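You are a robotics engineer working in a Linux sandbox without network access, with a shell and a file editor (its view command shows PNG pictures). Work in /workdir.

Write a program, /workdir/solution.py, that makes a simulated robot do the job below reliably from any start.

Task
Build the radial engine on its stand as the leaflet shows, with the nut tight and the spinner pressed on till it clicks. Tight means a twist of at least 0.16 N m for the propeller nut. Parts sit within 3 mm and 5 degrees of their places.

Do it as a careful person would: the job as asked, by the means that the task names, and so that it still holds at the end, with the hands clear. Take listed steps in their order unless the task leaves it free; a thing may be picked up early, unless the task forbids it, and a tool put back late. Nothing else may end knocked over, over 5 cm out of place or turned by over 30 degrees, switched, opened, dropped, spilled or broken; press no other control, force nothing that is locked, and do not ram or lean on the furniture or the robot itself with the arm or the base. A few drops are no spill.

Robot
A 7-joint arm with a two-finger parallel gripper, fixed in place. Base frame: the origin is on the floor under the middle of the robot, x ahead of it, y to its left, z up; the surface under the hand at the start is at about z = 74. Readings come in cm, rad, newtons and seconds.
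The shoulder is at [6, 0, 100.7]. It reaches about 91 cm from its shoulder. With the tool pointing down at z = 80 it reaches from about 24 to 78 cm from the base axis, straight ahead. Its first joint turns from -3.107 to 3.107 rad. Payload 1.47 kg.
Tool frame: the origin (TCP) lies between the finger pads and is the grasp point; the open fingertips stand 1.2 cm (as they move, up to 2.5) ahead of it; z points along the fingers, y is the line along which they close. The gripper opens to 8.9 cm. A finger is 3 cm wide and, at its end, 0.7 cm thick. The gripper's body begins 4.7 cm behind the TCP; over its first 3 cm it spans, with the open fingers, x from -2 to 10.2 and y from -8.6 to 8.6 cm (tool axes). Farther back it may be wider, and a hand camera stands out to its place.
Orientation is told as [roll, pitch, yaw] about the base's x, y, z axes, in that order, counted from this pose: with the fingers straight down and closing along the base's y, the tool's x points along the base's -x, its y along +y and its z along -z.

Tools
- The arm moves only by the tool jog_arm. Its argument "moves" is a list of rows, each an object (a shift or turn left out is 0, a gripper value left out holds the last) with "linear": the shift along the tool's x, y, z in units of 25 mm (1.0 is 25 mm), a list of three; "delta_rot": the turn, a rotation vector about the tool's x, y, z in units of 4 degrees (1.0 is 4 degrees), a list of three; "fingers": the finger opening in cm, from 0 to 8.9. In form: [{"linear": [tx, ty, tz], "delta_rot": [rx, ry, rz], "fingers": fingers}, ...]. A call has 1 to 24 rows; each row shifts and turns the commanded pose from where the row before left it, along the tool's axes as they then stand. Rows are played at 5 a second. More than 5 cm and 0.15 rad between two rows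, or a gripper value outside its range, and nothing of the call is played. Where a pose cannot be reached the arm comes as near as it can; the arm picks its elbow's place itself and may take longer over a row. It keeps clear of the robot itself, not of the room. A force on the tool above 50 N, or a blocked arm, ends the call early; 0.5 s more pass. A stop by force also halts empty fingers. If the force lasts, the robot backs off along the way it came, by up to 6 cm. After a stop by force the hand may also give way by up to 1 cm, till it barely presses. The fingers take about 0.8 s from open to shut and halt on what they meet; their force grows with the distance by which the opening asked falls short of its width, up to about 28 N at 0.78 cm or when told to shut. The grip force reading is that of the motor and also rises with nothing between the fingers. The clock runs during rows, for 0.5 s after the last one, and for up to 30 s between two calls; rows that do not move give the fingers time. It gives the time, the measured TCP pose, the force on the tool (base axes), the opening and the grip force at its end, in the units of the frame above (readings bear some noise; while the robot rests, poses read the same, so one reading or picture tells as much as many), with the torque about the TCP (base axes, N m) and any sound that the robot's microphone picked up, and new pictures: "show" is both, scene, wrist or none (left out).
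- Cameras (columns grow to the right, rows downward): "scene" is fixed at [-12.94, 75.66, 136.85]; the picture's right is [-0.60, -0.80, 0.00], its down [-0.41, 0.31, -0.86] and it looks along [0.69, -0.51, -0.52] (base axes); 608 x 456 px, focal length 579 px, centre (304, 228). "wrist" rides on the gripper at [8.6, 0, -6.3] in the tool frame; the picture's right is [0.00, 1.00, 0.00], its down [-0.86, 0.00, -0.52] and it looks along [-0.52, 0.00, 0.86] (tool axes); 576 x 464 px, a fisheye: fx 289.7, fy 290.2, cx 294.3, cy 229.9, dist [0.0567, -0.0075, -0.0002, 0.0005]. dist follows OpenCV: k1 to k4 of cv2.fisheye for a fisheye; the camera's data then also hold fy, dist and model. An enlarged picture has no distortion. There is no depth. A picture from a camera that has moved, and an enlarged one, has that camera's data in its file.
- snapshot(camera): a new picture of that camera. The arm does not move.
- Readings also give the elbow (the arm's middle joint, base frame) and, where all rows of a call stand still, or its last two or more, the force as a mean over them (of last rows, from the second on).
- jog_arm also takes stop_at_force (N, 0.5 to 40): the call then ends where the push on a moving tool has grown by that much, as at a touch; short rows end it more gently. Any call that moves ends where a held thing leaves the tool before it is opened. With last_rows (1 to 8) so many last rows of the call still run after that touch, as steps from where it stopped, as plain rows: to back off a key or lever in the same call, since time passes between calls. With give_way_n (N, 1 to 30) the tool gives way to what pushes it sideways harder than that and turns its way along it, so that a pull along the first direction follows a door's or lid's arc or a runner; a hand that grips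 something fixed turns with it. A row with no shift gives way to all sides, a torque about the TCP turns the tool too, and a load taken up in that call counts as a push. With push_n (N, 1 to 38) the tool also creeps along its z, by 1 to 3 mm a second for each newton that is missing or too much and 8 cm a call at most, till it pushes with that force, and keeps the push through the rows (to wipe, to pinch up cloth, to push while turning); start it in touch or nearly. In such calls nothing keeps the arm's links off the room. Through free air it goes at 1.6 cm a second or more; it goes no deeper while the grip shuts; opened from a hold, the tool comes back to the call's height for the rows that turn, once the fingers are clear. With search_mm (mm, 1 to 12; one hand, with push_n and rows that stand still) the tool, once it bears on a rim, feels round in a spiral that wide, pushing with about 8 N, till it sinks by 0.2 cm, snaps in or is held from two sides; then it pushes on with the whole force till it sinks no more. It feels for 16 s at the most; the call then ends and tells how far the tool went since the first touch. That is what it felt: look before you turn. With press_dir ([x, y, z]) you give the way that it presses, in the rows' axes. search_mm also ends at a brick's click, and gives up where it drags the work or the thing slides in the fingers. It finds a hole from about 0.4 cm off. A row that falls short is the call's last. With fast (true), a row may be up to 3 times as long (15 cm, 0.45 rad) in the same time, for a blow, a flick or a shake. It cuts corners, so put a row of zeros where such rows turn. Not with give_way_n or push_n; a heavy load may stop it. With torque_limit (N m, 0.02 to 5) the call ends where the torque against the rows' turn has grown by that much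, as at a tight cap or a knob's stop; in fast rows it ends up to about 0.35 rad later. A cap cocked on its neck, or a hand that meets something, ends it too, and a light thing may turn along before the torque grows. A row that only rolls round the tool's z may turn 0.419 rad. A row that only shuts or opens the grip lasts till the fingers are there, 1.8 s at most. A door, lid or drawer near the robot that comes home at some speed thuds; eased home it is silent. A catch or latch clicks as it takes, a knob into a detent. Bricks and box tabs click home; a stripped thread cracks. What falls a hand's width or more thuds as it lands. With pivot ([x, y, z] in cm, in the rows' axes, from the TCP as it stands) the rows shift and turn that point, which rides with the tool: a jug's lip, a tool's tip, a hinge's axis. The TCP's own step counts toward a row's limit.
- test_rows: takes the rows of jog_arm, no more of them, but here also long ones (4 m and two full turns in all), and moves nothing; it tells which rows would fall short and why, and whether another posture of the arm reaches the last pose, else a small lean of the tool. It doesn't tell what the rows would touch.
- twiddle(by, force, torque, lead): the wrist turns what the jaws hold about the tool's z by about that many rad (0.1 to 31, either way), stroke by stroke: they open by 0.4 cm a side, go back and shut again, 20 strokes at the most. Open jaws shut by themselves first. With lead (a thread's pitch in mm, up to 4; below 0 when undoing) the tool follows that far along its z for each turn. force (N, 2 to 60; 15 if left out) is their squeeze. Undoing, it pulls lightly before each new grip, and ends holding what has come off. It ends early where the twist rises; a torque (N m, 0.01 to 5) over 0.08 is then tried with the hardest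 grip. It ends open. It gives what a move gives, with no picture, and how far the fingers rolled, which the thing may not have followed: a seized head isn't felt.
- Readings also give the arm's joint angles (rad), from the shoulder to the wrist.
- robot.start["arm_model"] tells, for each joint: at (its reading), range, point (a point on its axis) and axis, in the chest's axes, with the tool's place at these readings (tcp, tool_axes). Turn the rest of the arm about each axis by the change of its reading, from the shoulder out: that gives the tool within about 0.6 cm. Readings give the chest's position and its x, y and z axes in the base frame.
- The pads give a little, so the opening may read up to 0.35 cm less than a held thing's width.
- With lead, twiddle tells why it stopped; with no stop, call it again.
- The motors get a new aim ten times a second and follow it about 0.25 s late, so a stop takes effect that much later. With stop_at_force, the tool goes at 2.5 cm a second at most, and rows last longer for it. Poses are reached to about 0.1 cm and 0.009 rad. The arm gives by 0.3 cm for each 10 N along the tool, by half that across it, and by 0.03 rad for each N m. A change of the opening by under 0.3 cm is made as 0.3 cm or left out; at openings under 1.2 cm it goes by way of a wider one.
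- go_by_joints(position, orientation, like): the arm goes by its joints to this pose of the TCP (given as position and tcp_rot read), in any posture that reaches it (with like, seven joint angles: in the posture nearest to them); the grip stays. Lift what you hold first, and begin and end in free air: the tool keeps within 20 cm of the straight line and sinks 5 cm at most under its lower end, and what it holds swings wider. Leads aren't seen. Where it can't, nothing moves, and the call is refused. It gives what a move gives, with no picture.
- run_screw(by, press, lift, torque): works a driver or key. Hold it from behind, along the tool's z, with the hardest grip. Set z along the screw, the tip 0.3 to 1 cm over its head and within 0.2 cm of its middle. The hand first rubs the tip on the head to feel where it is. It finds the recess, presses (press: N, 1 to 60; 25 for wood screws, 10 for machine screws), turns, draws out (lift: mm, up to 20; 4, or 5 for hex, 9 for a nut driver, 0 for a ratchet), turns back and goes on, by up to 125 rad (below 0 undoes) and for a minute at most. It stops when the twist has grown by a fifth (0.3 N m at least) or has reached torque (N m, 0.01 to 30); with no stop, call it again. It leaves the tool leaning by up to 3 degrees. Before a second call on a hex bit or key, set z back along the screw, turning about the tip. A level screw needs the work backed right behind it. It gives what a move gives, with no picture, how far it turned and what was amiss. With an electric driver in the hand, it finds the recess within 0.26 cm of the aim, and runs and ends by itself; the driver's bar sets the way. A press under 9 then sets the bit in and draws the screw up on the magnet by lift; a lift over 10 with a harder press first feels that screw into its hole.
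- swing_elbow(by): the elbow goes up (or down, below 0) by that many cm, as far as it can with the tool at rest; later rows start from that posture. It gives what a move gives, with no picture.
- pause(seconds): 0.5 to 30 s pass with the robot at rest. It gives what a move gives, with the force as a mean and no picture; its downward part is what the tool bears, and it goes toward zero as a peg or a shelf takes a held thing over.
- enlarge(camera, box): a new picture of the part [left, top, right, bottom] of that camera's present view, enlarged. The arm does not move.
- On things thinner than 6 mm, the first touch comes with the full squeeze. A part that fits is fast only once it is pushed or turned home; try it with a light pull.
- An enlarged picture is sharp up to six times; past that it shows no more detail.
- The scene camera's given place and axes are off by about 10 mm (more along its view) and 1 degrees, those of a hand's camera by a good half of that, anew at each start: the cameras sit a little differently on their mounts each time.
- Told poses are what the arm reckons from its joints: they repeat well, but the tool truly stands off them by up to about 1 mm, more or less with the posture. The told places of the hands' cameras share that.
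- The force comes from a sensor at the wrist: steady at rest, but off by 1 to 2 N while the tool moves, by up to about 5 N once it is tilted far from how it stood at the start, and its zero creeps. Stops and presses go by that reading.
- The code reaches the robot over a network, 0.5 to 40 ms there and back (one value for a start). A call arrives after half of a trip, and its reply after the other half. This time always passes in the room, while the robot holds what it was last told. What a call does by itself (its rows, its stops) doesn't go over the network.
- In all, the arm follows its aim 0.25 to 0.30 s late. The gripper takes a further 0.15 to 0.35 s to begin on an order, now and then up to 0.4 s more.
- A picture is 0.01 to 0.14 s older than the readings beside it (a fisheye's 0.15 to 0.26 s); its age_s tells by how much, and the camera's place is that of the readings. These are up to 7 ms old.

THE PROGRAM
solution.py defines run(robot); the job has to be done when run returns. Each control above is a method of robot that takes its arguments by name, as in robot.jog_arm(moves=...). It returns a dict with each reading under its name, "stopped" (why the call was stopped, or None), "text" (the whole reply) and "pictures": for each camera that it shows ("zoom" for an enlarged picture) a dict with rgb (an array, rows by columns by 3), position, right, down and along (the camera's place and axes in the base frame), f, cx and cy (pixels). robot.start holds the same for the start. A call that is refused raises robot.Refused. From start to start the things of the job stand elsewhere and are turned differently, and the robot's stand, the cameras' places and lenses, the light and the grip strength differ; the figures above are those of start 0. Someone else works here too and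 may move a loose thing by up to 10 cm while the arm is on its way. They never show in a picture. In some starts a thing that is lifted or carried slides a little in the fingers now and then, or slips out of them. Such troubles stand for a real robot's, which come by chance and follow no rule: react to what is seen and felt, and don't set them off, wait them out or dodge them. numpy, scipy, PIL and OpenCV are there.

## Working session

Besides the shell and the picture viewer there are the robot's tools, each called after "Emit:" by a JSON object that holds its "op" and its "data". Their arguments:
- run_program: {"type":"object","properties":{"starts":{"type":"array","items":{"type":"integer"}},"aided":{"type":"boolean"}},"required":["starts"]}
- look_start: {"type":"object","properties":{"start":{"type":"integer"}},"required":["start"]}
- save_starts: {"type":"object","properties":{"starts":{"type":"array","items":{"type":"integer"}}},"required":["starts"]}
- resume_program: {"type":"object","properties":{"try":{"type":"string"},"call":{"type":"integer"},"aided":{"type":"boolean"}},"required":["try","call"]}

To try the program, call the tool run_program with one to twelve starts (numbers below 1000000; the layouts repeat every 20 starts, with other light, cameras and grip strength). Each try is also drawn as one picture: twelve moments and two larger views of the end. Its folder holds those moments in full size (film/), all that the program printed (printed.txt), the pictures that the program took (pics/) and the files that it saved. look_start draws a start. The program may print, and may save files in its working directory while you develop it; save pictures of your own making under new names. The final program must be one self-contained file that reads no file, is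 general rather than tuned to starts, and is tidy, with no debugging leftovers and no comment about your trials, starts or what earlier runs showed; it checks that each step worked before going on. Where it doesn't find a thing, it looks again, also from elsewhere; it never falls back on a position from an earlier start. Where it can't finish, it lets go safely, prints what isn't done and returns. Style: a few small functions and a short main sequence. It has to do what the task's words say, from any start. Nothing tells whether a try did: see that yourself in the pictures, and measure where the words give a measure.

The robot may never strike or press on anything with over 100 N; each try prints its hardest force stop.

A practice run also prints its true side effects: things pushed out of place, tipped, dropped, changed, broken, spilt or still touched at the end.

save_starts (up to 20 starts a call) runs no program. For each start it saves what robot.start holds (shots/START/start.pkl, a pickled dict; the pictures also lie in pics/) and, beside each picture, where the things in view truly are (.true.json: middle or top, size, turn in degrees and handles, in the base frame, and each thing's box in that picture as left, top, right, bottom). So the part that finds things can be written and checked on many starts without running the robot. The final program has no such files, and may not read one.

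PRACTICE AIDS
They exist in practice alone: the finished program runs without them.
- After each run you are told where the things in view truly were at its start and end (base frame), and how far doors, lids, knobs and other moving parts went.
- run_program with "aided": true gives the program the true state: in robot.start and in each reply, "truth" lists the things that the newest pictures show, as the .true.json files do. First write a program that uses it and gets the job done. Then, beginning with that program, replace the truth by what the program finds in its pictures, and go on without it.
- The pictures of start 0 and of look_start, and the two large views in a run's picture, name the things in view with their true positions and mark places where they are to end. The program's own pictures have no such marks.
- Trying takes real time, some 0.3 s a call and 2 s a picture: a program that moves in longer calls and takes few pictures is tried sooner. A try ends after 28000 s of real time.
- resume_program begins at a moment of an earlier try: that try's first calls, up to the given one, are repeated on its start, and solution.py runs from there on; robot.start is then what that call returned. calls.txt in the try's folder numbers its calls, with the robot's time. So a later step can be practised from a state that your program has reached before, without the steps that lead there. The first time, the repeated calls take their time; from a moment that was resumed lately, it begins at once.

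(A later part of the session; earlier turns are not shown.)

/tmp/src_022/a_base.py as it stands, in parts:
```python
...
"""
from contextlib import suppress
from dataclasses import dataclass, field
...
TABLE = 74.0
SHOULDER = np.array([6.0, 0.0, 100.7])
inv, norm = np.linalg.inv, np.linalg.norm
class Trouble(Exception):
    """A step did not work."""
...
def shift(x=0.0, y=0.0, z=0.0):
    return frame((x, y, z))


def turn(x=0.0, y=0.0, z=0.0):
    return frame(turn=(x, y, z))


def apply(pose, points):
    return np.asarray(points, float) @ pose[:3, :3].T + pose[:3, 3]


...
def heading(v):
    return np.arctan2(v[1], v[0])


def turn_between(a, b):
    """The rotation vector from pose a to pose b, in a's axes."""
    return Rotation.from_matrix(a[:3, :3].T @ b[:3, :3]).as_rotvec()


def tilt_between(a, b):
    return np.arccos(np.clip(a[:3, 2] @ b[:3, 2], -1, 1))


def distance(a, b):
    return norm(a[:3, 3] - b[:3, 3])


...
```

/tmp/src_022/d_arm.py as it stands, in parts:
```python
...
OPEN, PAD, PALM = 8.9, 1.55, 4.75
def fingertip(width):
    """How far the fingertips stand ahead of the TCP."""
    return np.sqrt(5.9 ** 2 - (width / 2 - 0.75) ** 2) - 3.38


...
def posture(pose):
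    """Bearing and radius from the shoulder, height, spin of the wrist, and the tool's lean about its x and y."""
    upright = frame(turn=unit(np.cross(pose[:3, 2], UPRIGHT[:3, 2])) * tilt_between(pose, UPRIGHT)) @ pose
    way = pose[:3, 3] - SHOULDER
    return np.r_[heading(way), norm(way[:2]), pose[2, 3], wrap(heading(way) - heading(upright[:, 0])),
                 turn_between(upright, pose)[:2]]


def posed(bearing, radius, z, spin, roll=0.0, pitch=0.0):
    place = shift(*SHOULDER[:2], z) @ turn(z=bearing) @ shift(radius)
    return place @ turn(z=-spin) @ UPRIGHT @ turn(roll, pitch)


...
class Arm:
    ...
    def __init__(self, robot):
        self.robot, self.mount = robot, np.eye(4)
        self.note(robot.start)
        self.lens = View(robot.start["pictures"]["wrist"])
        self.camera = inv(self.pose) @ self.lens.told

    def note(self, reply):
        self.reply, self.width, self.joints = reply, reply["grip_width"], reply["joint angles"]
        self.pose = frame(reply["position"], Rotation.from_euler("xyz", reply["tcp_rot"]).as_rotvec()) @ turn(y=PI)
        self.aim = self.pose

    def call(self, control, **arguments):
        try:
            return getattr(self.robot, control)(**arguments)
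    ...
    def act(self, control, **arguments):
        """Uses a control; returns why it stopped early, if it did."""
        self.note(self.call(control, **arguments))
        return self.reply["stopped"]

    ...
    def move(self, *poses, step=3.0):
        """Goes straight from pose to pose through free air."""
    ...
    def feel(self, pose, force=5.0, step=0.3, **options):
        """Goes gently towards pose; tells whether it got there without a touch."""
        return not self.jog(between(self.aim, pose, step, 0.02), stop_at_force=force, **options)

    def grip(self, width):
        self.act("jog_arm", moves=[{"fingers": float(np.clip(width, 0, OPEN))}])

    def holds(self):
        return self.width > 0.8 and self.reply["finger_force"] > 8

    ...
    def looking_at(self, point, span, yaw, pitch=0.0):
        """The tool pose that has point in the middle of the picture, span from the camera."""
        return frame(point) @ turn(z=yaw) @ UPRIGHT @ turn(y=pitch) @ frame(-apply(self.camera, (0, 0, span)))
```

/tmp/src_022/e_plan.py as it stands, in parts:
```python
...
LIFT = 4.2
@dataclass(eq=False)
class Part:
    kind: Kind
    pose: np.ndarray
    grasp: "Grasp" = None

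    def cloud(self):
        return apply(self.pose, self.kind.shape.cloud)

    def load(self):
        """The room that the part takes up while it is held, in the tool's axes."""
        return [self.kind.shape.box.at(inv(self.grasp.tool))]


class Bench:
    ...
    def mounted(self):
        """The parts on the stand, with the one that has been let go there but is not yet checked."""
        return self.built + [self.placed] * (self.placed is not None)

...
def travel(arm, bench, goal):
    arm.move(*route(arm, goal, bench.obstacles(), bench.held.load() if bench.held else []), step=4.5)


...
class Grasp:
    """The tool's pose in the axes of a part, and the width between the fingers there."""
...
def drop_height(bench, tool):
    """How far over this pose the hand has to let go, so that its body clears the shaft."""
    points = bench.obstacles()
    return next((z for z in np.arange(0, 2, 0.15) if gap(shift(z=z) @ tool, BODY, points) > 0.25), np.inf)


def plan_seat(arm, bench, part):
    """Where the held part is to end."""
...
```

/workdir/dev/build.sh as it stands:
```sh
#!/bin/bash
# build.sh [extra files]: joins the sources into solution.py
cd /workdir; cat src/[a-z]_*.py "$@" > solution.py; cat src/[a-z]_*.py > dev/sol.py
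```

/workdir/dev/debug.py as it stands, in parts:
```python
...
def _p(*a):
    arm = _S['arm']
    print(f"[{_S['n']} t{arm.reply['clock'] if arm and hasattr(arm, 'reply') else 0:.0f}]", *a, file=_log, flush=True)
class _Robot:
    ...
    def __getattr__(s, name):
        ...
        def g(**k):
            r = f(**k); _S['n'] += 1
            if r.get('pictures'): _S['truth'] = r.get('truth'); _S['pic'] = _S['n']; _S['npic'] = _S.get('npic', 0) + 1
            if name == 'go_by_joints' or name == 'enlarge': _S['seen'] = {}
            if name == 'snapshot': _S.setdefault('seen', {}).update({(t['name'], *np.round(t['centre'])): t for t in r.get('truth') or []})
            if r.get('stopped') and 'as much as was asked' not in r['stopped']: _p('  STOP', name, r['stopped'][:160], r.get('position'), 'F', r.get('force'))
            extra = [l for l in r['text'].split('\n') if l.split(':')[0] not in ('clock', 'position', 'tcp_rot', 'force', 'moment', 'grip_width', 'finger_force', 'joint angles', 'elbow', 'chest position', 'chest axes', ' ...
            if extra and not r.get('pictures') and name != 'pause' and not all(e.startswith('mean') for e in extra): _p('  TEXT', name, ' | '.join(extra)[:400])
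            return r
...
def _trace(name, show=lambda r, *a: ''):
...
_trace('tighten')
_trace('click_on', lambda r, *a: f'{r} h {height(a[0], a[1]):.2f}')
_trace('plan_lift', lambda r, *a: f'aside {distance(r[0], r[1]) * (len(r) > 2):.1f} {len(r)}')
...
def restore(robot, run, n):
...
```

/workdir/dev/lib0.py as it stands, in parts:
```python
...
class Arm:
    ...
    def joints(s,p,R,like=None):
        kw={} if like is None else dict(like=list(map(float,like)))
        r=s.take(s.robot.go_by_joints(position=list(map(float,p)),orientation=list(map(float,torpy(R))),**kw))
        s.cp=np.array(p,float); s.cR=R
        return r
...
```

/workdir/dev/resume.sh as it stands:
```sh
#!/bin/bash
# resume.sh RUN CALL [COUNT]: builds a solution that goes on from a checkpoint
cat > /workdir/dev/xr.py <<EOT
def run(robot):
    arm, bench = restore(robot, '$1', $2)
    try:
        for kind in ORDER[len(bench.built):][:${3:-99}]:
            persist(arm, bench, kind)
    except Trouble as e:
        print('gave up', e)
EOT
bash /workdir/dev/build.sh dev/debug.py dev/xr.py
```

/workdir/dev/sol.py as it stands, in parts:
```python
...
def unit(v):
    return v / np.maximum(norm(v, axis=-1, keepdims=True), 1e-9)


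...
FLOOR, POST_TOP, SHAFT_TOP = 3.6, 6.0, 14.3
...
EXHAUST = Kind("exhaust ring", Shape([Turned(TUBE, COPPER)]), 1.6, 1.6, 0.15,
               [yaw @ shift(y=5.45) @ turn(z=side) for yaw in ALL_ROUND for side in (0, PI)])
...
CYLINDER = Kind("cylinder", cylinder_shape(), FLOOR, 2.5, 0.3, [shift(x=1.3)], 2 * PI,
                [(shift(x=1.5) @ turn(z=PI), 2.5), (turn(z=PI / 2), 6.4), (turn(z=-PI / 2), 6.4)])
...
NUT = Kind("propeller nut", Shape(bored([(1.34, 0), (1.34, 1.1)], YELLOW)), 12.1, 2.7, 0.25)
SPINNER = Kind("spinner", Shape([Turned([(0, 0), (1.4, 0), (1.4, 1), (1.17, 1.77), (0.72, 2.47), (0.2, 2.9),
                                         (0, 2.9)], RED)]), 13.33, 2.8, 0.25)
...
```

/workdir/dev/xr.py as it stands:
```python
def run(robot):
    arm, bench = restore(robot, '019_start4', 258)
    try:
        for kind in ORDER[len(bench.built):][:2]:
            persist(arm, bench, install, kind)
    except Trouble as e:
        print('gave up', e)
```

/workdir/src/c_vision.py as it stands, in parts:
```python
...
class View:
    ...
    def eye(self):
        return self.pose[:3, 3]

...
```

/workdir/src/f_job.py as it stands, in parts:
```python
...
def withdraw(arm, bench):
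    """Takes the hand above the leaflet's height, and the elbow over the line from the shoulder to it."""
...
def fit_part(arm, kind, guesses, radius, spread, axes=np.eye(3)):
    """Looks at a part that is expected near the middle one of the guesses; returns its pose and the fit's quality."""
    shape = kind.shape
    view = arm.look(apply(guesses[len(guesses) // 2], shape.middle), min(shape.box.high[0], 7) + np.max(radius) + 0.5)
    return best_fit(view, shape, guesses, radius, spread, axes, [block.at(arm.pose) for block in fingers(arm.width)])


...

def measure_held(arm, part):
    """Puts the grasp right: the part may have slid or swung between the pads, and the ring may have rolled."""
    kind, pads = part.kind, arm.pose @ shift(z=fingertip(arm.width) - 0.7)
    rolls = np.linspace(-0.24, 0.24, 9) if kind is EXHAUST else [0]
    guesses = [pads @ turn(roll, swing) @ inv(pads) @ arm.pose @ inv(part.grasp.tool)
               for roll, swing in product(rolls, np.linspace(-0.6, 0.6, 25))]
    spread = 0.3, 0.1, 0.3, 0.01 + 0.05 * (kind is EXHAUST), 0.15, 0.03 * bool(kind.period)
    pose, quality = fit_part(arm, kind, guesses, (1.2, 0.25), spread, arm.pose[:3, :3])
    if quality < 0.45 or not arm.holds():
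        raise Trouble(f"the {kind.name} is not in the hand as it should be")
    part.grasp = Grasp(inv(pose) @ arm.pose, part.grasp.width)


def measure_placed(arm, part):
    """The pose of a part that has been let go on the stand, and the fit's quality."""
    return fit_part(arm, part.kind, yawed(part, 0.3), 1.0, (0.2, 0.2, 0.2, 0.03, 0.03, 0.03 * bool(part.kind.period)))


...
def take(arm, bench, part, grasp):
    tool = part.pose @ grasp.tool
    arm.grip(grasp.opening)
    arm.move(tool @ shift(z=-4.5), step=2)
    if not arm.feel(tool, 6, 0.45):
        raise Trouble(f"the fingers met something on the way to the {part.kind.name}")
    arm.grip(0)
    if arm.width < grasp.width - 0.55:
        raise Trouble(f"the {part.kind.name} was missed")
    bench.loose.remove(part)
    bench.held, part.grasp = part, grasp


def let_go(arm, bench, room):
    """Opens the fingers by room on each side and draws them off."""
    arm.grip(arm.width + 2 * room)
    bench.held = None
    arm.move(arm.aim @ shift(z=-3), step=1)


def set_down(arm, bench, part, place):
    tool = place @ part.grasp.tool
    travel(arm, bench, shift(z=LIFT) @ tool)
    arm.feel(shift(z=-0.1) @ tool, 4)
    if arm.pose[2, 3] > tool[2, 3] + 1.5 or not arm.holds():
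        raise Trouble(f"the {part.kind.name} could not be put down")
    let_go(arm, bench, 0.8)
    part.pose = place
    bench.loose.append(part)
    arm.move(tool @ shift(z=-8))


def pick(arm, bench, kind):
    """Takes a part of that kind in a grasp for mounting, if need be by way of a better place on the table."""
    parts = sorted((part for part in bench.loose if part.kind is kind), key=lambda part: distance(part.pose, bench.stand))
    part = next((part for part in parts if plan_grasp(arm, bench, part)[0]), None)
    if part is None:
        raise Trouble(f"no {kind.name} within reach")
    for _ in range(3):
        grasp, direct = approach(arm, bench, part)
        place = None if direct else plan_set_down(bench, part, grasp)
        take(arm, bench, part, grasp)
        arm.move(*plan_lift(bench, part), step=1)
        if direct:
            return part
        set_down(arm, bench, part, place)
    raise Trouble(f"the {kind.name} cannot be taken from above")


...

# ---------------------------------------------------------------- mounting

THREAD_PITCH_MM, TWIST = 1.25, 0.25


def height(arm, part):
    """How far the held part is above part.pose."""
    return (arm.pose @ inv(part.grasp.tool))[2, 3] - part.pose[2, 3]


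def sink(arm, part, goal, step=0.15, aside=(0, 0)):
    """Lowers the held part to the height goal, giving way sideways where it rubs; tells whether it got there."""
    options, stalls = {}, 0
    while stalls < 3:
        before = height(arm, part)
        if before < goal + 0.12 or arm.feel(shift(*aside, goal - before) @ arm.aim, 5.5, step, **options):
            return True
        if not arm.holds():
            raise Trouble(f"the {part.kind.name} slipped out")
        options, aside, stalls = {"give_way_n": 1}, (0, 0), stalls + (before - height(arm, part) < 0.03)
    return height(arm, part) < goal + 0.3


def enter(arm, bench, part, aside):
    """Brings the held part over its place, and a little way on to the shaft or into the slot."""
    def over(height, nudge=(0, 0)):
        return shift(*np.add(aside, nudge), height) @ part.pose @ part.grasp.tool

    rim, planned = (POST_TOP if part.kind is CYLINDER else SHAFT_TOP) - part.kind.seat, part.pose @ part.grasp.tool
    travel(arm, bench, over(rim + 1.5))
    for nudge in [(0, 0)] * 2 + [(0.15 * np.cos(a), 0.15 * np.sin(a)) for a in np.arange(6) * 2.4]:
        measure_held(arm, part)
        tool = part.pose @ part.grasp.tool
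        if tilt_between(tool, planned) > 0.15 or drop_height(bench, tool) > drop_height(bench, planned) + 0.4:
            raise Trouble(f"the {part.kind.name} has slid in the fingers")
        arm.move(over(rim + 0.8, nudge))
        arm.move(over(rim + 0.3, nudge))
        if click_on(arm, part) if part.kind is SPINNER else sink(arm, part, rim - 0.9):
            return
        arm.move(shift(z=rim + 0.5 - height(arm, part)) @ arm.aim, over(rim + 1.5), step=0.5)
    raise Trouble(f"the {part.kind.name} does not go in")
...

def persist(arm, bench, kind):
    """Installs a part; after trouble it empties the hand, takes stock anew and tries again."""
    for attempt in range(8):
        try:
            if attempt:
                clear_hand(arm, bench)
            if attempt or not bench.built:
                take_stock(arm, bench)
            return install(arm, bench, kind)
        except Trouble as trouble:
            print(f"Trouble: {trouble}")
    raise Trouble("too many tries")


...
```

```bash
cd /workdir && python - <<'EOF'
def sub(path, old, new):
    s=open(path).read(); assert s.count(old)==1,(path,old,s.count(old)); open(path,'w').write(s.replace(old,new))
sub('src/a_base.py','from contextlib import suppress','import re\nfrom contextlib import suppress')
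A='src/d_arm.py'
sub(A,'self.robot, self.mount = robot, np.eye(4)','self.robot, self.mount, self.clicked = robot, np.eye(4), False')
sub(A,'''        self.aim = self.pose

''','''        self.aim = self.pose
        self.clicked |= bool(re.search("heard:.*(snap|click)", reply["text"]))

''')
P='src/e_plan.py'
sub(P,'''class Part:
    kind: Kind
    pose: np.ndarray
    grasp: "Grasp" = None
''','''class Part:
    """grasp is how the part was taken; hold is the tool's pose in its axes as last measured."""
    kind: Kind
    pose: np.ndarray
    grasp: "Grasp" = None
    hold: np.ndarray = None
''')
J='src/f_job.py'
s=open(J).read()
a=s.index('def measure_held'); b=s.index('def measure_placed')
s=s[:a]+'''def measure_held(arm, part):
    """Puts the hold right: the part may have slid or swung between the pads, and the ring may have rolled."""
    kind, pads = part.kind, arm.pose @ shift(z=fingertip(arm.width) - 0.7)
    rolls = np.linspace(-0.24, 0.24, 9) if kind is EXHAUST else [0]
    guesses = [pads @ turn(roll, swing) @ inv(pads) @ arm.pose @ inv(part.hold)
               for roll, swing in product(rolls, np.linspace(-0.6, 0.6, 25))]
    spread = 0.3, 0.1, 0.3, 0.01 + 0.05 * (kind is EXHAUST), 0.15, 0.03 * bool(kind.period)
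    pose, quality = fit_part(arm, kind, guesses, (1.2, 0.25), spread, arm.pose[:3, :3])
    if quality < 0.45 or not arm.holds():
        raise Trouble(f"the {kind.name} is not in the hand as it should be")
    part.hold = inv(pose) @ arm.pose


'''+s[b:]
s=s.replace("    bench.held, part.grasp = part, grasp\n","    bench.held, part.grasp, part.hold = part, grasp, grasp.tool\n")
a=s.index('def set_down'); b=s.index('def pick')
s=s[:a]+'''def set_down(arm, bench, part, place):
    """Lowers the held part on to the table, pushes it level if it has swung in the fingers, and lets go."""
    tool = place @ part.grasp.tool
    travel(arm, bench, shift(z=LIFT) @ tool)
    arm.feel(shift(z=-0.1) @ tool, 4)
    for _ in range(3):
        if arm.pose[2, 3] > tool[2, 3] + 0.6:
            arm.feel(tool, 12, 0.15, give_way_n=2)
    let_go(arm, bench, 0.8)
    part.pose = place
    bench.loose.append(part)
    arm.move(tool @ shift(z=-8))


'''+s[b:]
a=s.index('# ---------------------------------------------------------------- mounting'); b=s.index('def persist')
s=s[:a]+'''# ---------------------------------------------------------------- mounting

THREAD_PITCH_MM, TWIST = 1.25, 0.25


def height(arm, part):
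    """How far the held part is above part.pose."""
    return (arm.pose @ inv(part.hold))[2, 3] - part.pose[2, 3]


def sink(arm, part, goal, step=0.15, aside=(0, 0)):
    """Lowers the held part to the height goal, giving way sideways where it rubs; tells whether it got there."""
    options, stalls = {}, 0
    while stalls < 3:
        before = height(arm, part)
        if before < goal + 0.12 or arm.feel(shift(*aside, goal - before) @ arm.aim, 5.5, step, **options):
            return True
        if not arm.holds():
            raise Trouble(f"the {part.kind.name} slipped out")
        options, aside, stalls = {"give_way_n": 1}, (0, 0), stalls + (before - height(arm, part) < 0.03)
    return height(arm, part) < goal + 0.2


def enter(arm, bench, part, aside):
    """Brings the held part over its place, and a little way on to the shaft or into the slot."""
    def over(height, nudge=(0, 0)):
        return shift(*np.add(aside, nudge), height) @ part.pose @ part.hold

    rim, planned = (POST_TOP if part.kind is CYLINDER else SHAFT_TOP) - part.kind.seat, part.pose @ part.hold
    travel(arm, bench, over(rim + 1.5))
    for nudge in [(0, 0)] * 2 + [(0.15 * np.cos(a), 0.15 * np.sin(a)) for a in np.arange(6) * 2.4]:
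        measure_held(arm, part)
        tool = part.pose @ part.hold
        if tilt_between(tool, planned) > 0.15 or drop_height(bench, tool) > drop_height(bench, planned) + 0.4:
            raise Trouble(f"the {part.kind.name} has slid in the fingers")
        arm.move(over(rim + 0.8, nudge))
        arm.move(over(rim + 0.3, nudge))
        if sink(arm, part, max(rim - 0.9, 0.3)):
            return
        arm.move(shift(z=rim + 0.5 - height(arm, part)) @ arm.aim, over(rim + 1.5), step=0.5)
    raise Trouble(f"the {part.kind.name} does not go in")


def lower(arm, bench, part, aside):
    """Takes the held part down until it bears on its seat, or as far as the shaft lets the hand go."""
    drop = drop_height(bench, part.pose @ part.hold)
    if not (sink(arm, part, drop + 2, 0.5) and sink(arm, part, drop + 0.4, 0.3, aside) and sink(arm, part, drop + 0.1)):
        raise Trouble(f"the {part.kind.name} sticks")
    if not drop and arm.feel(shift(z=-0.6 - height(arm, part)) @ arm.aim, 4, 0.1):
        raise Trouble(f"the {part.kind.name} finds no seat")


def mount(arm, bench, part):
    """Puts the held part in its place (the nut and the spinner as far as they slide), and draws the hand off."""
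    kind = part.kind
    part.pose = plan_seat(arm, bench, part)
    outward = -2 * (part.pose @ part.hold)[:2, 2] * (kind is EXHAUST)
    enter(arm, bench, part, outward)
    if kind in (NUT, SPINNER):
        arm.feel(shift(z=-height(arm, part)) @ arm.aim, 4, 0.15)
    else:
        lower(arm, bench, part, -outward)
    bench.placed = part
    let_go(arm, bench, 0.25)
    arm.move(shift(z=5 if kind is CYLINDER else max(3, TABLE + SHAFT_TOP + 4 - arm.aim[2, 3])) @ arm.aim)
    arm.grip(OPEN)


def over_shaft(bench, z, spin):
    """The upright tool on the shaft's axis, z above the table."""
    return posed(*posture(bench.stand @ shift(z=z))[:3], spin)


def tighten(arm, bench):
    """Screws the nut down until it bears with the twist."""
    tool = over_shaft(bench, NUT.seat + 0.6 - fingertip(NUT.width) + 2 * fingertip(NUT.width), 0.5)
    arm.grip(NUT.width + 1.2)
    travel(arm, bench, shift(z=3) @ tool)
    for _ in range(8):
        arm.move(tool)
        if "torque asked" in (arm.act("twiddle", by=14, lead=THREAD_PITCH_MM, torque=TWIST) or ""):
            arm.move(shift(z=4) @ arm.aim)
            return arm.grip(OPEN)
    raise Trouble("the nut does not get tight")


def click_on(arm, bench):
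    """Presses on the spinner's tip with the end of one finger, ever harder, until it clicks."""
    tool = over_shaft(bench, SPINNER.seat + SPINNER.shape.box.high[2] + fingertip(0), 0) @ shift(y=0.35)
    arm.grip(0)
    for force in (20, 27, 34):
        if not arm.clicked:
            travel(arm, bench, shift(z=2) @ tool)
            arm.move(shift(z=0.8) @ tool)
            arm.feel(shift(z=-1.3) @ tool, force, 0.1, give_way_n=3)
            arm.move(shift(z=4) @ arm.aim)
    arm.grip(OPEN)
    if not arm.clicked:
        raise Trouble("the spinner does not click")


def inspect(arm, bench, part):
    """Checks that the part sits right, in doubt from more sides; if it does not, the hand takes it back."""
    middle, fits = apply(part.pose, part.kind.shape.middle), []
    for spin in (None, 1.2, -1.2):
        if spin or distance(arm.aim, part.pose) > 18:
            travel(arm, bench, arm.looking_at(middle, 26, heading(middle - SHOULDER) - (spin or 0), 0.2))
        pose, quality = measure_placed(arm, part)
        if quality > 0.5 and distance(pose, part.pose) < 0.28 and norm(turn_between(pose, part.pose)) < 0.075:
            return
        fits.append((pose, quality))
    pose, quality = max(fits, key=lambda fit: fit[1])
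    if quality < 0.45:
        bench.placed = None
    elif part.kind not in (NUT, SPINNER):
        part.pose, bench.placed = pose, None
        bench.loose.append(part)
        arm.grip(part.grasp.width + 1)
        travel(arm, bench, part.pose @ part.grasp.tool @ shift(z=-10))
        take(arm, bench, part, Grasp(part.grasp.tool, part.grasp.width, 0.4))
    raise Trouble(f"the {part.kind.name} does not sit right")


def install(arm, bench, kind):
    if abs(arm.joints[0] - posture(arm.aim)[0]) > 0.8:
        withdraw(arm, bench)
    if bench.placed is None:
        mount(arm, bench, pick(arm, bench, kind))
    if kind is NUT:
        tighten(arm, bench)
    if kind is SPINNER:
        click_on(arm, bench)
    inspect(arm, bench, bench.placed)
    bench.built, bench.placed = bench.mounted(), None


'''+s[b:]
s=s.replace("NUT.seat + 0.6 - fingertip(NUT.width) + 2 * fingertip(NUT.width)","NUT.seat + 0.6 + fingertip(NUT.width)")
open(J,'w').write(s)
sub('dev/debug.py',"_trace('click_on', lambda r, *a: f'{r} h {height(a[0], a[1]):.2f}')","_trace('click_on')")
sub('dev/debug.py',"and not l.startswith('joints allow')","and not l.startswith(('joints allow', 'stops so far'))")
EOF
grep -n CHECKPOINT runs/022_start5/log.txt | tail -3; bash dev/resume.sh 022_start5 492
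```

```text
223:[427 t702] CHECKPOINT pressure washer
237:[452 t738] CHECKPOINT propeller nut
256:[492 t957] CHECKPOINT spinner
```

Emit:
{"op": "resume_program", "data": {"try": "runs/022_start5", "call": 492, "aided": true}}

```text
start 5: the program ran to its end; ended at 1048 s after 50 calls; force stops 0; side effects: none; picture: runs/023_start5/film.png
truly, at the start (base frame, cm): exhaust ring middle [53.5, -3.1, 74.7], turned -88.0 degrees; cam gear middle [40.3, 19.9, 75.7], turned -17.0 degrees; nose case middle [45.6, -16.6, 75.5], turned -105.0 degrees; ignition ring middle [67.0, -12.2, 74.5], turned -106.0 degrees; drive washer middle [40.8, 2.4, 74.5], turned 57.0 degrees; two-blade propeller middle [61.5, 56.7, 74.6], turned 89.0 degrees; pressure washer middle [66.8, 4.1, 74.4], turned 137.0 degrees; engine cylinder middle [55.8, 40.4, 75.2], turned 115.0 degrees; engine cylinder middle [79.0, 42.7, 75.2], turned 108.0 degrees; engine cylinder middle [67.4, 26.0, 75.2], turned 52.0 degrees; engine cylinder middle [46.0, 45.0, 75.2], turned -129.0 degrees; engine cylinder middle [39.9, 31.6, 75.2], turned -170.0 degrees; engine cylinder middle [43.0, 58.2, 75.2], turned 158.0 degrees; engine cylinder middle [54.5, 56.1, 75.2], turned 23.0 degrees; propeller nut middle [45.3, 7.8, 74.5], turned 30.0 degrees; spinner middle [55.6, 8.5, 75.4], turned 146.0 degrees
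truly, at the end (base frame, cm): exhaust ring middle [51.8, 20.1, 76.3], turned -63.0 degrees; nose case middle [52.0, 20.0, 81.5], turned -60.0 degrees; ignition ring middle [52.0, 20.0, 81.3], turned -75.0 degrees; drive washer middle [52.0, 20.0, 83.5], turned 72.0 degrees; two-blade propeller middle [52.0, 20.0, 84.6], turned 90.0 degrees; pressure washer middle [52.0, 20.0, 85.7], turned 152.0 degrees; engine cylinder middle [57.8, 20.0, 78.7], turned 0.0 degrees; engine cylinder middle [46.8, 22.5, 78.7], turned 154.0 degrees; engine cylinder middle [55.6, 24.5, 78.7], turned 51.0 degrees; engine cylinder middle [55.6, 15.5, 78.7], turned -51.0 degrees; engine cylinder middle [50.7, 25.7, 78.7], turned 103.0 degrees; engine cylinder middle [46.8, 17.5, 78.7], turned -154.0 degrees; engine cylinder middle [50.7, 14.4, 78.7], turned -103.0 degrees; propeller nut middle [52.0, 20.0, 86.7], turned 123.0 degrees; spinner middle [52.0, 20.0, 88.8], turned 160.0 degrees; crankcase stand middle [52.0, 20.0, 81.1], turned -90.0 degrees
```

```bash
cd /workdir && cut -c1-220 runs/023_start5/log.txt; tail -22 runs/023_start5/calls.txt | tr '\n' ';'; grep -n CHECKPOINT runs/022_start16/log.txt | tail -3; bash dev/resume.sh 022_start16 $(grep "CHECKPOINT propeller nut" runs/022_start16/log.txt | sed 's/\[\([0-9]*\) .*/\1/'); tail -8 solution.py
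```

```text
[492 t957] CHECKPOINT spinner
[496 t965]   fit spinner q=0.87 d=[ 0.04  0.05 -0.  ] r(deg)=[ 0. -0.  0.] err [0.06 0.05 0.05] yaw 0.0 truetilt 0
[501 t976]   fit spinner q=0.77 d=[-0.02 -0.02 -0.  ] r(deg)=[-0. -0.  0.] err [0.05 0.03 0.05] yaw 0.0 truetilt 0
[506 t986] take (0.0s) spinner post [ 0.17 50.44 77.15 -2.19 -0.    0.41] w 2.76 q [-0.35  0.64  0.46  1.82  0.04  1.01 -2.32] F [-0.6, -0.6, 0.9]
[506 t986] plan_lift (0.0s) aside 0.0 3
[512 t997] set_down (0.0s) post [ 0.11 56.48 84.51 -2.23  0.    0.4 ] w 4.35 q [-0.33  0.71  0.45  1.45  0.01  1.3  -2.29] F [-0.4, -0.4, 0.8]
[517 t1006]   fit spinner q=0.89 d=[-0.03  0.07  0.  ] r(deg)=[-0. -0.  0.] err [0.09 0.06 0.05] yaw 0.0 truetilt 0
[522 t1014] take (0.0s) spinner post [ 0.16 54.48 76.79  0.44 -0.    0.  ] w 2.8 q [ 0.2   0.53 -0.04  1.93  0.02  0.67  0.42] F [-0.3, -0.6, 0.6]
[522 t1014] plan_lift (0.0s) aside 0.0 3
[526 t1021]   fit spinner q=0.94 d=[ 0.02  0.04 -0.09] r(deg)=[-0.02 -0.22 -0.  ] err [ 0.02 -0.    0.06] yaw 0.0 truetilt 0
[529 t1026] sink (0.0s) True goal 0.30 h 0.24
[529 t1026] enter (0.5s) post [ 0.41 50.2  90.17  0.41  0.    0.  ] w 2.8 q [ 0.34  0.18  0.08  2.02 -0.02  0.94  0.42] F [-0.5, -0.3, 0.7]
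[530 t1027]     feel False left [0.02 0.01 0.22] F [-0.4, -0.6, 1.1] M [0.09, -0.04, -0.01]
[538 t1038]   TEXT jog_arm heard: snap
[538 t1043]     feel False left [0.17 0.07 1.3 ] F [-1.4, -0.9, 2.1] M [0.11, -0.08, 0.0]
[540 t1046] click_on (0.0s) 
[542 t1048]   fit spinner q=0.85 d=[ 0.   -0.01  0.06] r(deg)=[ 1.05 -1.74 -0.  ] err [-0.    0.01 -0.  ] yaw 0.0 truetilt 0
[542 t1048] install (7.1s) =====spinner
521 1011.6 s jog_arm;522 1013.5 s jog_arm;523 1015.5 s jog_arm;524 1019.4 s jog_arm;525 1021.0 s pause;526 1021.0 s enlarge;527 1023.0 s jog_arm;528 1023.9 s jog_arm;529 1025.9 s jog_arm;530 1027.1 s jog_arm;531 1028.6 s jog_arm;532 1030.2 s jog_arm;533 1031.4 s jog_arm;534 1033.1 s jog_arm;535 1034.9 s jog_arm;536 1036.9 s jog_arm;537 1037.9 s jog_arm;538 1043.0 s jog_arm;539 1044.2 s jog_arm;540 1045.9 s jog_arm;541 1047.5 s pause;542 1047.5 s enlarge;248:[446 t718] CHECKPOINT pressure washer
266:[476 t762] CHECKPOINT propeller nut
284:[512 t959] CHECKPOINT spinner
    return arm, bench
def run(robot):
    arm, bench = restore(robot, '022_start16', 476)
    try:
        for kind in ORDER[len(bench.built):][:99]:
            persist(arm, bench, kind)
    except Trouble as e:
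        print('gave up', e)
```

Emit:
{"op": "resume_program", "data": {"try": "runs/022_start16", "call": 476, "aided": true}}

```text
start 16: the program ran to its end; ended at 1012 s after 62 calls; force stops 0; side effects: none; picture: runs/024_start16/film.png
truly, at the start (base frame, cm): exhaust ring middle [60.1, 19.8, 74.7], turned -45.0 degrees; cam gear middle [47.5, 13.8, 75.7], turned -153.0 degrees; nose case middle [70.4, 12.1, 75.5], turned 139.0 degrees; ignition ring middle [62.8, 1.5, 74.5], turned 166.0 degrees; drive washer middle [50.4, 7.0, 74.5], turned -132.0 degrees; two-blade propeller middle [33.2, 53.7, 74.6], turned -45.0 degrees; pressure washer middle [57.6, 7.5, 74.4], turned -155.0 degrees; engine cylinder middle [20.2, 34.5, 75.2], turned 15.0 degrees; engine cylinder middle [14.7, 50.7, 75.2], turned -49.0 degrees; engine cylinder middle [24.1, 52.5, 75.2], turned -8.0 degrees; engine cylinder middle [33.4, 37.8, 75.2], turned 78.0 degrees; engine cylinder middle [40.3, 16.5, 75.2], turned 55.0 degrees; engine cylinder middle [31.0, 67.5, 75.2], turned 9.0 degrees; engine cylinder middle [30.2, 24.6, 75.2], turned 167.0 degrees; propeller nut middle [70.1, 26.1, 74.5], turned 149.0 degrees; spinner middle [70.7, -1.4, 75.4], turned -55.0 degrees
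truly, at the end (base frame, cm): exhaust ring middle [43.8, 29.8, 76.3], turned -2.0 degrees; nose case middle [43.9, 29.7, 81.5], turned 168.0 degrees; ignition ring middle [43.9, 29.7, 81.3], turned -163.0 degrees; drive washer middle [43.9, 29.7, 83.5], turned -102.0 degrees; two-blade propeller middle [43.8, 29.7, 84.6], turned -46.0 degrees; pressure washer middle [43.9, 29.8, 85.7], turned -126.0 degrees; engine cylinder middle [49.6, 29.1, 78.7], turned -6.0 degrees; engine cylinder middle [41.9, 24.2, 78.7], turned -109.0 degrees; engine cylinder middle [46.9, 24.8, 78.7], turned -58.0 degrees; engine cylinder middle [47.9, 33.8, 78.7], turned 45.0 degrees; engine cylinder middle [43.2, 35.5, 78.7], turned 96.0 degrees; engine cylinder middle [38.4, 27.8, 78.7], turned -161.0 degrees; engine cylinder middle [38.9, 32.8, 78.7], turned 148.0 degrees; propeller nut middle [43.8, 29.7, 86.7], turned 164.0 degrees; spinner middle [43.8, 29.7, 88.8], turned -12.0 degrees; crankcase stand middle [43.8, 29.7, 81.1], turned -45.0 degrees
```

```bash
cd /workdir && cut -c1-220 runs/024_start16/log.txt; bash dev/resume.sh 022_start19 316 1
```

```text
[476 t762] CHECKPOINT propeller nut
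[480 t769]   fit propeller nut q=0.76 d=[ 0.06  0.08 -0.  ] r(deg)=[-0. -0.  0.] err [-0.06  0.16  0.05] yaw 0.0 truetilt 0
[485 t776] take (0.0s) propeller nut post [ 0.39 69.29 76.69 -1.44  0.    0.  ] w 2.72 q [ 0.37  1.04  0.04  1.03 -0.04  1.07 -1.42] F [-0.1, -0.9, 0.3]
[485 t776] plan_lift (0.0s) aside 0.0 3
[489 t783]   fit propeller nut q=0.88 d=[-0.07  0.01  0.05] r(deg)=[0.18 0.26 0.  ] err [ 0.03  0.05 -0.11] yaw 0.0 truetilt 0
[492 t787] sink (0.0s) True goal 1.30 h 1.37
[492 t787] enter (0.5s) post [ 0.67 48.15 90.2  -1.43 -0.   -0.01] w 2.72 q [ 0.52  0.11  0.16  2.1  -0.03  0.92 -1.41] F [-0.2, -0.9, -0.5]
[493 t789]     feel False left [ 0.02 -0.06  0.77] F [0.0, -1.0, 0.0] M [0.09, -0.02, -0.01]
[501 t802]   TEXT twiddle fingers rolled: 13.998 | strokes: 6
[503 t857]   TEXT twiddle fingers rolled: 13.998 | strokes: 6
[505 t912]   STOP twiddle the twist at the wrist rose to the torque asked for [43.84, 29.74, 88.97] F [-0.7, -0.6, -0.1]
[505 t912]   TEXT twiddle fingers rolled: 9.303 | strokes: 6 | stopped: the twist at the wrist rose to the torque asked for
[507 t962] tighten (0.2s) 
[509 t964]   fit propeller nut q=0.78 d=[-0.03 -0.03  0.03] r(deg)=[ 0.45 -0.69  0.  ] err [-0.03  0.1  -0.07] yaw 0.0 truetilt 0
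[509 t964] install (1.2s) =====propeller nut
[509 t964] CHECKPOINT spinner
[513 t972]   fit spinner q=0.89 d=[ 0.13 -0.02 -0.  ] r(deg)=[-0.  0.  0.] err [-0.03  0.12  0.05] yaw 0.0 truetilt 0
[518 t979] take (0.0s) spinner post [-0.02 64.68 76.76 -0.28  0.   -0.01] w 2.69 q [-0.04  0.84  0.03  1.39 -0.03  0.92 -0.27] F [-0.9, -0.5, 0.2]
[518 t979] plan_lift (0.0s) aside 0.0 3
[522 t988]   fit spinner q=0.88 d=[ 0.05 -0.12 -0.23] r(deg)=[0.32 0.8  0.02] err [-0.01  0.1  -0.01] yaw 0.0 truetilt 1
[525 t992] sink (0.0s) True goal 0.30 h 0.25
[525 t992] enter (0.6s) post [ 0.67 48.15 90.03 -0.38 -0.   -0.01] w 2.69 q [ 0.32  0.13  0.36  2.09 -0.07  0.94 -0.33] F [-0.8, -0.7, -0.3]
[534 t1003]   TEXT jog_arm heard: snap
[534 t1008]     feel False left [0.13 0.12 1.36] F [-0.8, -0.9, -0.1] M [0.13, -0.09, -0.01]
[536 t1010] click_on (0.0s) 
[538 t1012]   fit spinner q=0.93 d=[0.04 0.02 0.12] r(deg)=[ 0.27  0.01 -0.  ] err [0.03 0.14 0.05] yaw 0.0 truetilt 0
[538 t1012] install (1.2s) =====spinner
```

Emit:
{"op": "resume_program", "data": {"try": "runs/022_start19", "call": 316, "aided": true}}

```text
start 19: the program ran to its end; ended at 686 s after 85 calls; force stops 0; side effects: none; picture: runs/025_start19/film.png
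truly, at the start (base frame, cm): exhaust ring middle [73.5, 32.2, 74.7], turned 36.0 degrees; cam gear middle [14.3, 54.3, 75.7], turned 55.0 degrees; nose case middle [63.4, 7.8, 75.5], turned 132.0 degrees; ignition ring middle [31.4, 23.9, 74.5], turned 14.0 degrees; drive washer middle [57.2, 29.2, 74.5], turned -130.0 degrees; two-blade propeller middle [19.0, 78.4, 74.6], turned -45.0 degrees; pressure washer middle [56.1, 10.4, 74.4], turned 130.0 degrees; engine cylinder middle [31.5, 64.5, 75.2], turned -53.0 degrees; engine cylinder middle [9.8, 61.9, 75.2], turned 173.0 degrees; engine cylinder middle [12.4, 70.2, 75.2], turned 90.0 degrees; engine cylinder middle [24.7, 56.4, 75.2], turned -143.0 degrees; engine cylinder middle [41.1, 57.4, 75.2], turned -78.0 degrees; engine cylinder middle [39.2, 33.4, 75.2], turned -105.0 degrees; engine cylinder middle [7.1, 79.1, 75.2], turned -123.0 degrees; propeller nut middle [46.5, 20.7, 74.5], turned 141.0 degrees; spinner middle [57.6, 40.9, 75.4], turned -8.0 degrees
truly, at the end (base frame, cm): exhaust ring middle [33.2, 47.3, 76.3], turned 77.0 degrees; cam gear middle [33.2, 47.4, 79.3], turned 28.0 degrees; nose case middle [63.4, 7.8, 75.5], turned 132.0 degrees; ignition ring middle [31.4, 23.9, 74.5], turned 14.0 degrees; drive washer middle [57.2, 29.2, 74.5], turned -130.0 degrees; two-blade propeller middle [19.0, 78.4, 74.6], turned -45.0 degrees; pressure washer middle [56.1, 10.4, 74.4], turned 130.0 degrees; engine cylinder middle [37.3, 51.4, 78.7], turned 45.0 degrees; engine cylinder middle [32.6, 53.1, 78.7], turned 96.0 degrees; engine cylinder middle [27.8, 45.4, 78.7], turned -161.0 degrees; engine cylinder middle [28.4, 50.5, 78.7], turned 148.0 degrees; engine cylinder middle [36.3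, 42.5, 78.7], turned -58.0 degrees; engine cylinder middle [39.0, 46.7, 78.7], turned -6.0 degrees; engine cylinder middle [31.3, 41.9, 78.7], turned -109.0 degrees; propeller nut middle [46.5, 20.7, 74.5], turned 141.0 degrees; spinner middle [57.6, 40.9, 75.4], turned -8.0 degrees
Trouble: stopped in row 3: the arm was blocked (arm near the robot's body); the commanded pose is now the measured one
```

```bash
cd /workdir && cut -c1-220 runs/025_start19/log.txt
```

```text
[316 t512] CHECKPOINT cylinder
[318 t517] withdraw (0.0s) post [  1.14  53.94 108.    -1.58   0.01  -0.  ] w 8.89 q [ 1.11  0.23  0.04  1.44 -0.01  1.49 -1.57] F [0.6, 0.4, 0.3]
[322 t524]   fit cylinder q=0.76 d=[-0.4  -0.18 -0.  ] r(deg)=[ 0.   -0.   -8.54] err [-0.17 -0.06 -0.  ] yaw 0.2 truetilt 0
[327 t532] take (0.0s) cylinder post [ 1.57 77.69 77.23  0.58  0.    0.4 ] w 2.52 q [ 1.76  1.17 -0.28  0.93  0.01  0.74  0.69] F [0.5, 0.4, 0.9]
[327 t532] plan_lift (0.0s) aside 0.0 3
[330 t538]     feel False left [-0.03  0.08  2.82] F [0.7, 0.5, 1.5] M [-0.07, 0.1, 0.02]
[333 t544]   STOP jog_arm stopped in row 3: the arm was blocked (arm near the robot's body); the commanded pose is now the measured one [7.17, 59.58, 77.84] F [0.8, 0.4, 0.5]
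[333 t545] set_down TROUBLE stopped in row 3: the arm was blocked (arm near the robot's body); the commanded pose is now the measured one post [ 1.55 59.59 77.84  0.59 -0.    0.42] w 4.07 q [ 2.03  0.59 -0.45  2.04 -0.11
[335 t546]   STOP jog_arm stopped in row 1: the arm was blocked (arm near the robot's body); the commanded pose is now the measured one [7.17, 59.57, 77.82] F [0.9, 0.5, 0.7]
[336 t547]   STOP jog_arm stopped in row 2: the arm was blocked (arm near the robot's body); the commanded pose is now the measured one [7.16, 59.59, 77.88] F [1.0, 0.3, 0.9]
[336 t548]     feel False left [ 1.17  1.67 -4.51] F [1.0, 0.3, 0.9] M [-0.1, 0.17, 0.03]
[336 t548] clear_hand (0.0s) post [ 1.55 59.6  77.88  0.59 -0.    0.42] w 4.9 q [ 2.03  0.59 -0.45  2.04 -0.12  0.25  0.83] F [1.0, 0.3, 0.9]
[338 t552] withdraw (0.0s) post [  1.55  54.04 108.04   1.57   0.     0.  ] w 4.9 q [ 1.52  0.22  0.04  1.44 -0.01  1.48  1.58] F [0.8, 0.4, 0.4]
[372 t610]   fit stand q=0.62 d=[ 0.01 -0.02  0.01] r(deg)=[0.28 0.16 0.05] 
[372 t610]   fit stand q=0.63 d=[ 0.01 -0.04 -0.03] r(deg)=[-0.06  0.27  0.04] 
[372 t610]   fit stand q=0.62 d=[0.02 0.02 0.02] r(deg)=[-0.3   0.23 -0.04] 
[372 t610]   fit stand q=0.61 d=[-0.04  0.05  0.02] r(deg)=[-0.57 -0.33 -0.04] 
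[372 t610]   fit stand q=0.64 d=[ 0.02 -0.01 -0.04] r(deg)=[-0.07  0.22  0.07] 
[372 t610]   fit stand q=0.62 d=[-0.   -0.02  0.05] r(deg)=[ 0.41 -0.01  0.01] 
[372 t610]   fit stand q=0.63 d=[-0.01 -0.03  0.01] r(deg)=[ 0.    0.06 -0.04] 
[372 t610]   fit stand q=0.62 d=[0.   0.03 0.06] r(deg)=[-0.23  0.02 -0.11] 
[372 t610]   fit stand q=0.61 d=[-0.06  0.06  0.06] r(deg)=[-0.56 -0.59 -0.11] 
[372 t610]   fit stand q=0.64 d=[ 0.  0. -0.] r(deg)=[-0.  0. -0.] 
[372 t610] calibrate (0.0s) mount [-0.  0. -0.] [ 0. -0.  0.] stand [33.09 47.33 73.92] 45.20 err 0.91
[372 t610]   fit stand q=0.62 d=[-0.   -0.01  0.04] r(deg)=[0.23 0.16 0.03] 
[372 t610]   fit stand q=0.63 d=[-0.   -0.04  0.01] r(deg)=[-0.07  0.27  0.01] 
[372 t610]   fit stand q=0.62 d=[0.01 0.03 0.06] r(deg)=[-0.29  0.22 -0.07] 
[372 t610]   fit stand q=0.61 d=[-0.05  0.05  0.06] r(deg)=[-0.6  -0.36 -0.07] 
[372 t610]   fit stand q=0.64 d=[ 0.01 -0.   -0.  ] r(deg)=[-0.07  0.22  0.05] 
[372 t610] calibrate (0.0s) mount [-0.  0. -0.] [ 0. -0.  0.] stand [33.09 47.33 73.92] 45.20 err 0.90
[372 t610]   TRUTH 
[372 t610] find_parts (5.4s) propeller[18.6 78.1] nose case[63.2  7.7] ignition ri[31.4 24. ] cylinder[ 8.4 61.6] spinner[57.4 40.8] pressure wa[56.  10.4] propeller n[46.4 20.7] drive washe[57.  29.4]
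[372 t610] take_stock (41.8s) 
[372 t610] CHECKPOINT cylinder
[376 t646]   fit cylinder q=0.79 d=[-0.22 -0.06 -0.  ] r(deg)=[-0.    0.    2.21] err [-0.14 -0.11 -0.  ] yaw 0.4 truetilt 0
[381 t653] take (0.0s) cylinder post [ 1.55 60.44 76.8  -2.56  0.   -0.  ] w 2.48 q [ 1.12  0.79  0.53  1.62 -0.49  0.87 -2.27] F [0.7, 0.7, 0.2]
[381 t653] plan_lift (0.0s) aside 0.0 3
[387 t669]   fit cylinder q=0.79 d=[-0.03  0.11 -0.01] r(deg)=[-0.08  0.03  0.03] err [-0.16 -0.13 -0.03] yaw -0.2 truetilt 0
[390 t672]     feel False left [ 0.02 -0.01  0.7 ] F [0.5, 0.1, 0.3] M [-0.06, 0.12, 0.01]
[391 t674]     feel False left [-0.01 -0.02  0.63] F [0.4, 0.1, 0.3] M [-0.06, 0.11, 0.0]
[392 t675] sink (0.0s) True goal 1.50 h 1.45
[392 t675] enter (0.7s) post [ 1.02 47.5  81.77  2.93  0.    0.01] w 2.48 q [ 1.5   0.27 -0.48  2.2   0.19  0.71  2.79] F [0.6, 0.5, 0.1]
[392 t675] sink (0.0s) True goal 2.00 h 1.45
[393 t676] sink (0.0s) True goal 0.40 h 0.43
[394 t678] sink (0.0s) True goal 0.10 h 0.09
[395 t678]     feel False left [0.01 0.01 0.68] F [0.7, 0.1, 0.9] M [-0.03, 0.15, 0.0]
[395 t678] lower (0.0s) h 0.08
[401 t686]   fit cylinder q=0.79 d=[ 0.02  0.03 -0.08] r(deg)=[-0.42 -0.59 -0.02] err [-0.08  0.01 -0.06] yaw -0.1 truetilt 2
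[401 t686] install (1.3s) =====cylinder
```

```bash
cd /workdir && cat > dev/x5.py <<'EOF'
def run(robot):
    arm, bench = restore(robot, '022_start13', 35)
    part = pick(arm, bench, EXHAUST)
    part.pose = plan_seat(arm, bench, part)
    side = unit(((part.pose @ part.hold) - part.pose)[:2, 3]); ax = np.array([side, [-side[1], side[0]]])
    def where(label):
        now = arm.pose @ inv(part.hold)
        pose, q = fit_part(arm, EXHAUST, [now], 0.5, (0.3, 0.3, 0.3, 0.05, 0.05, 0))
        _p(label, 'expected', ax @ (now - part.pose)[:2, 3], (now - part.pose)[2, 3].round(2), 'seen', ax @ (pose - part.pose)[:2, 3], (pose - part.pose)[2, 3].round(2), 'tilt', np.degrees(pose[:2, 2] @ ax.T), 'w', arm.width)
    outward = -2 * (part.pose @ part.hold)[:2, 2]
    enter(arm, bench, part, outward); where('entered')
    sink(arm, part, 2, 0.5); where('at 2')
    sink(arm, part, 0.4, 0.3, -outward); where('at 0.4')
    sink(arm, part, 0.1); where('at 0.1')
    arm.feel(shift(z=-0.6 - height(arm, part)) @ arm.aim, 4, 0.1); where('touched')
    arm.grip(arm.width + 0.5); where('opened')
    h = part.hold
    for k in range(3):
        arm.move(arm.aim @ shift(z=-1), step=1); part.hold = inv(part.pose) @ arm.pose; where('back')
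EOF
bash dev/build.sh dev/debug.py dev/x5.py
```

```text
(no output)
```

Emit:
{"op": "resume_program", "data": {"try": "runs/022_start13", "call": 35, "aided": true}}

```text
start 13: the program ran to its end; ended at 117 s after 42 calls; force stops 0; side effects: none; picture: runs/026_start13/film.png
truly, at the start (base frame, cm): exhaust ring middle [60.6, -2.3, 74.7], turned -84.0 degrees; cam gear middle [49.8, -20.8, 75.7], turned 178.0 degrees; nose case middle [45.3, -8.3, 75.5], turned 77.0 degrees; ignition ring middle [42.6, -18.4, 74.5], turned 69.0 degrees; drive washer middle [65.5, -22.9, 74.5], turned -149.0 degrees; two-blade propeller middle [57.7, 45.6, 74.6], turned -83.0 degrees; pressure washer middle [37.2, 3.9, 74.4], turned 131.0 degrees; engine cylinder middle [41.7, 25.2, 75.2], turned 77.0 degrees; engine cylinder middle [40.6, 56.7, 75.2], turned -76.0 degrees; engine cylinder middle [37.9, 44.4, 75.2], turned -101.0 degrees; engine cylinder middle [76.1, 41.7, 75.2], turned -13.0 degrees; engine cylinder middle [63.2, 20.7, 75.2], turned 157.0 degrees; engine cylinder middle [45.7, 45.3, 75.2], turned 127.0 degrees; engine cylinder middle [50.6, 53.8, 75.2], turned 94.0 degrees; propeller nut middle [44.7, -28.1, 74.5], turned -103.0 degrees; spinner middle [56.0, -15.1, 75.4], turned -111.0 degrees
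truly, at the end (base frame, cm): exhaust ring middle [51.9, 15.1, 76.3], turned -59.0 degrees; cam gear middle [49.8, -20.8, 75.7], turned 178.0 degrees; nose case middle [45.3, -8.3, 75.5], turned 77.0 degrees; ignition ring middle [42.6, -18.4, 74.5], turned 69.0 degrees; drive washer middle [65.5, -22.9, 74.5], turned -149.0 degrees; two-blade propeller middle [57.7, 45.6, 74.6], turned -83.0 degrees; pressure washer middle [37.2, 3.9, 74.4], turned 131.0 degrees; engine cylinder middle [41.7, 25.2, 75.2], turned 77.0 degrees; engine cylinder middle [40.6, 56.7, 75.2], turned -76.0 degrees; engine cylinder middle [37.9, 44.4, 75.2], turned -101.0 degrees; engine cylinder middle [76.1, 41.7, 75.2], turned -13.0 degrees; engine cylinder middle [63.2, 20.7, 75.2], turned 157.0 degrees; engine cylinder middle [45.7, 45.3, 75.2], turned 127.0 degrees; engine cylinder middle [50.6, 53.8, 75.2], turned 94.0 degrees; propeller nut middle [44.7, -28.1, 74.5], turned -103.0 degrees; spinner middle [56.0, -15.1, 75.4], turned -111.0 degrees
```

```bash
cd /workdir && grep -v "  fit" runs/026_start13/log.txt | cut -c1-200
```

```text
[44 t77] take (0.0s) exhaust ring post [-0.05 48.73 76.88 -1.62 -0.19  0.  ] w 1.44 q [-0.21  0.33  0.15  2.35 -0.12  0.28 -1.54] F [-0.1, -0.2, 0.1]
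[44 t77] plan_lift (0.0s) aside 0.0 3
[51 t88] sink (0.0s) True goal 11.80 h 11.87
[51 t88] enter (1.1s) post [ 0.3  41.97 90.2  -1.73 -0.2  -0.01] w 1.44 q [-0.05 -0.22  0.35  2.52  0.16  0.62 -1.85] F [-0.1, -0.4, -0.5]
[53 t90] entered expected [0.4  0.01] 11.87 seen [ 0.41 -0.02] 12.01 tilt [ 0.97 -0.14] w 1.44
[54 t95] sink (0.0s) True goal 2.00 h 2.04
[56 t96] at 2 expected [ 0.34 -0.05] 2.04 seen [ 0.35 -0.08] 2.09 tilt [ 0.04 -0.13] w 1.44
[57 t98] sink (0.0s) True goal 0.40 h 0.37
[59 t100] at 0.4 expected [-0.05 -0.11] 0.37 seen [-0.01 -0.07] 0.4 tilt [0.06 0.19] w 1.44
[60 t101]     feel False left [ 0.04 -0.02  0.08] F [-0.1, -0.3, 0.2] M [0.05, 0.01, 0.02]
[60 t101] sink (0.0s) True goal 0.10 h 0.18
[62 t103] at 0.1 expected [-0.04 -0.06] 0.18 seen [-0.05 -0.05] 0.19 tilt [ 0.51 -0.42] w 1.44
[63 t104]     feel False left [0.   0.02 0.78] F [-0.1, 0.2, 0.8] M [0.02, 0.04, 0.01]
[65 t106] touched expected [-0.04 -0.08] 0.18 seen [-0.05 -0.08] 0.17 tilt [0.44 0.14] w 1.44
[68 t109] opened expected [-0.04 -0.07] 0.18 seen [-0.01 -0.12] 0.12 tilt [-0.16  0.46] w 1.91
[71 t111] back expected [-0. -0.] 0.0 seen [-0.02 -0.1 ] 0.13 tilt [-0.15  0.32] w 1.91
[74 t114] back expected [-0. -0.] 0.0 seen [-0.04 -0.11] 0.12 tilt [-0.13  0.36] w 1.91
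[77 t117] back expected [-0. -0.] 0.0 seen [-0.03 -0.09] 0.12 tilt [-0.1   0.34] w 1.91
```

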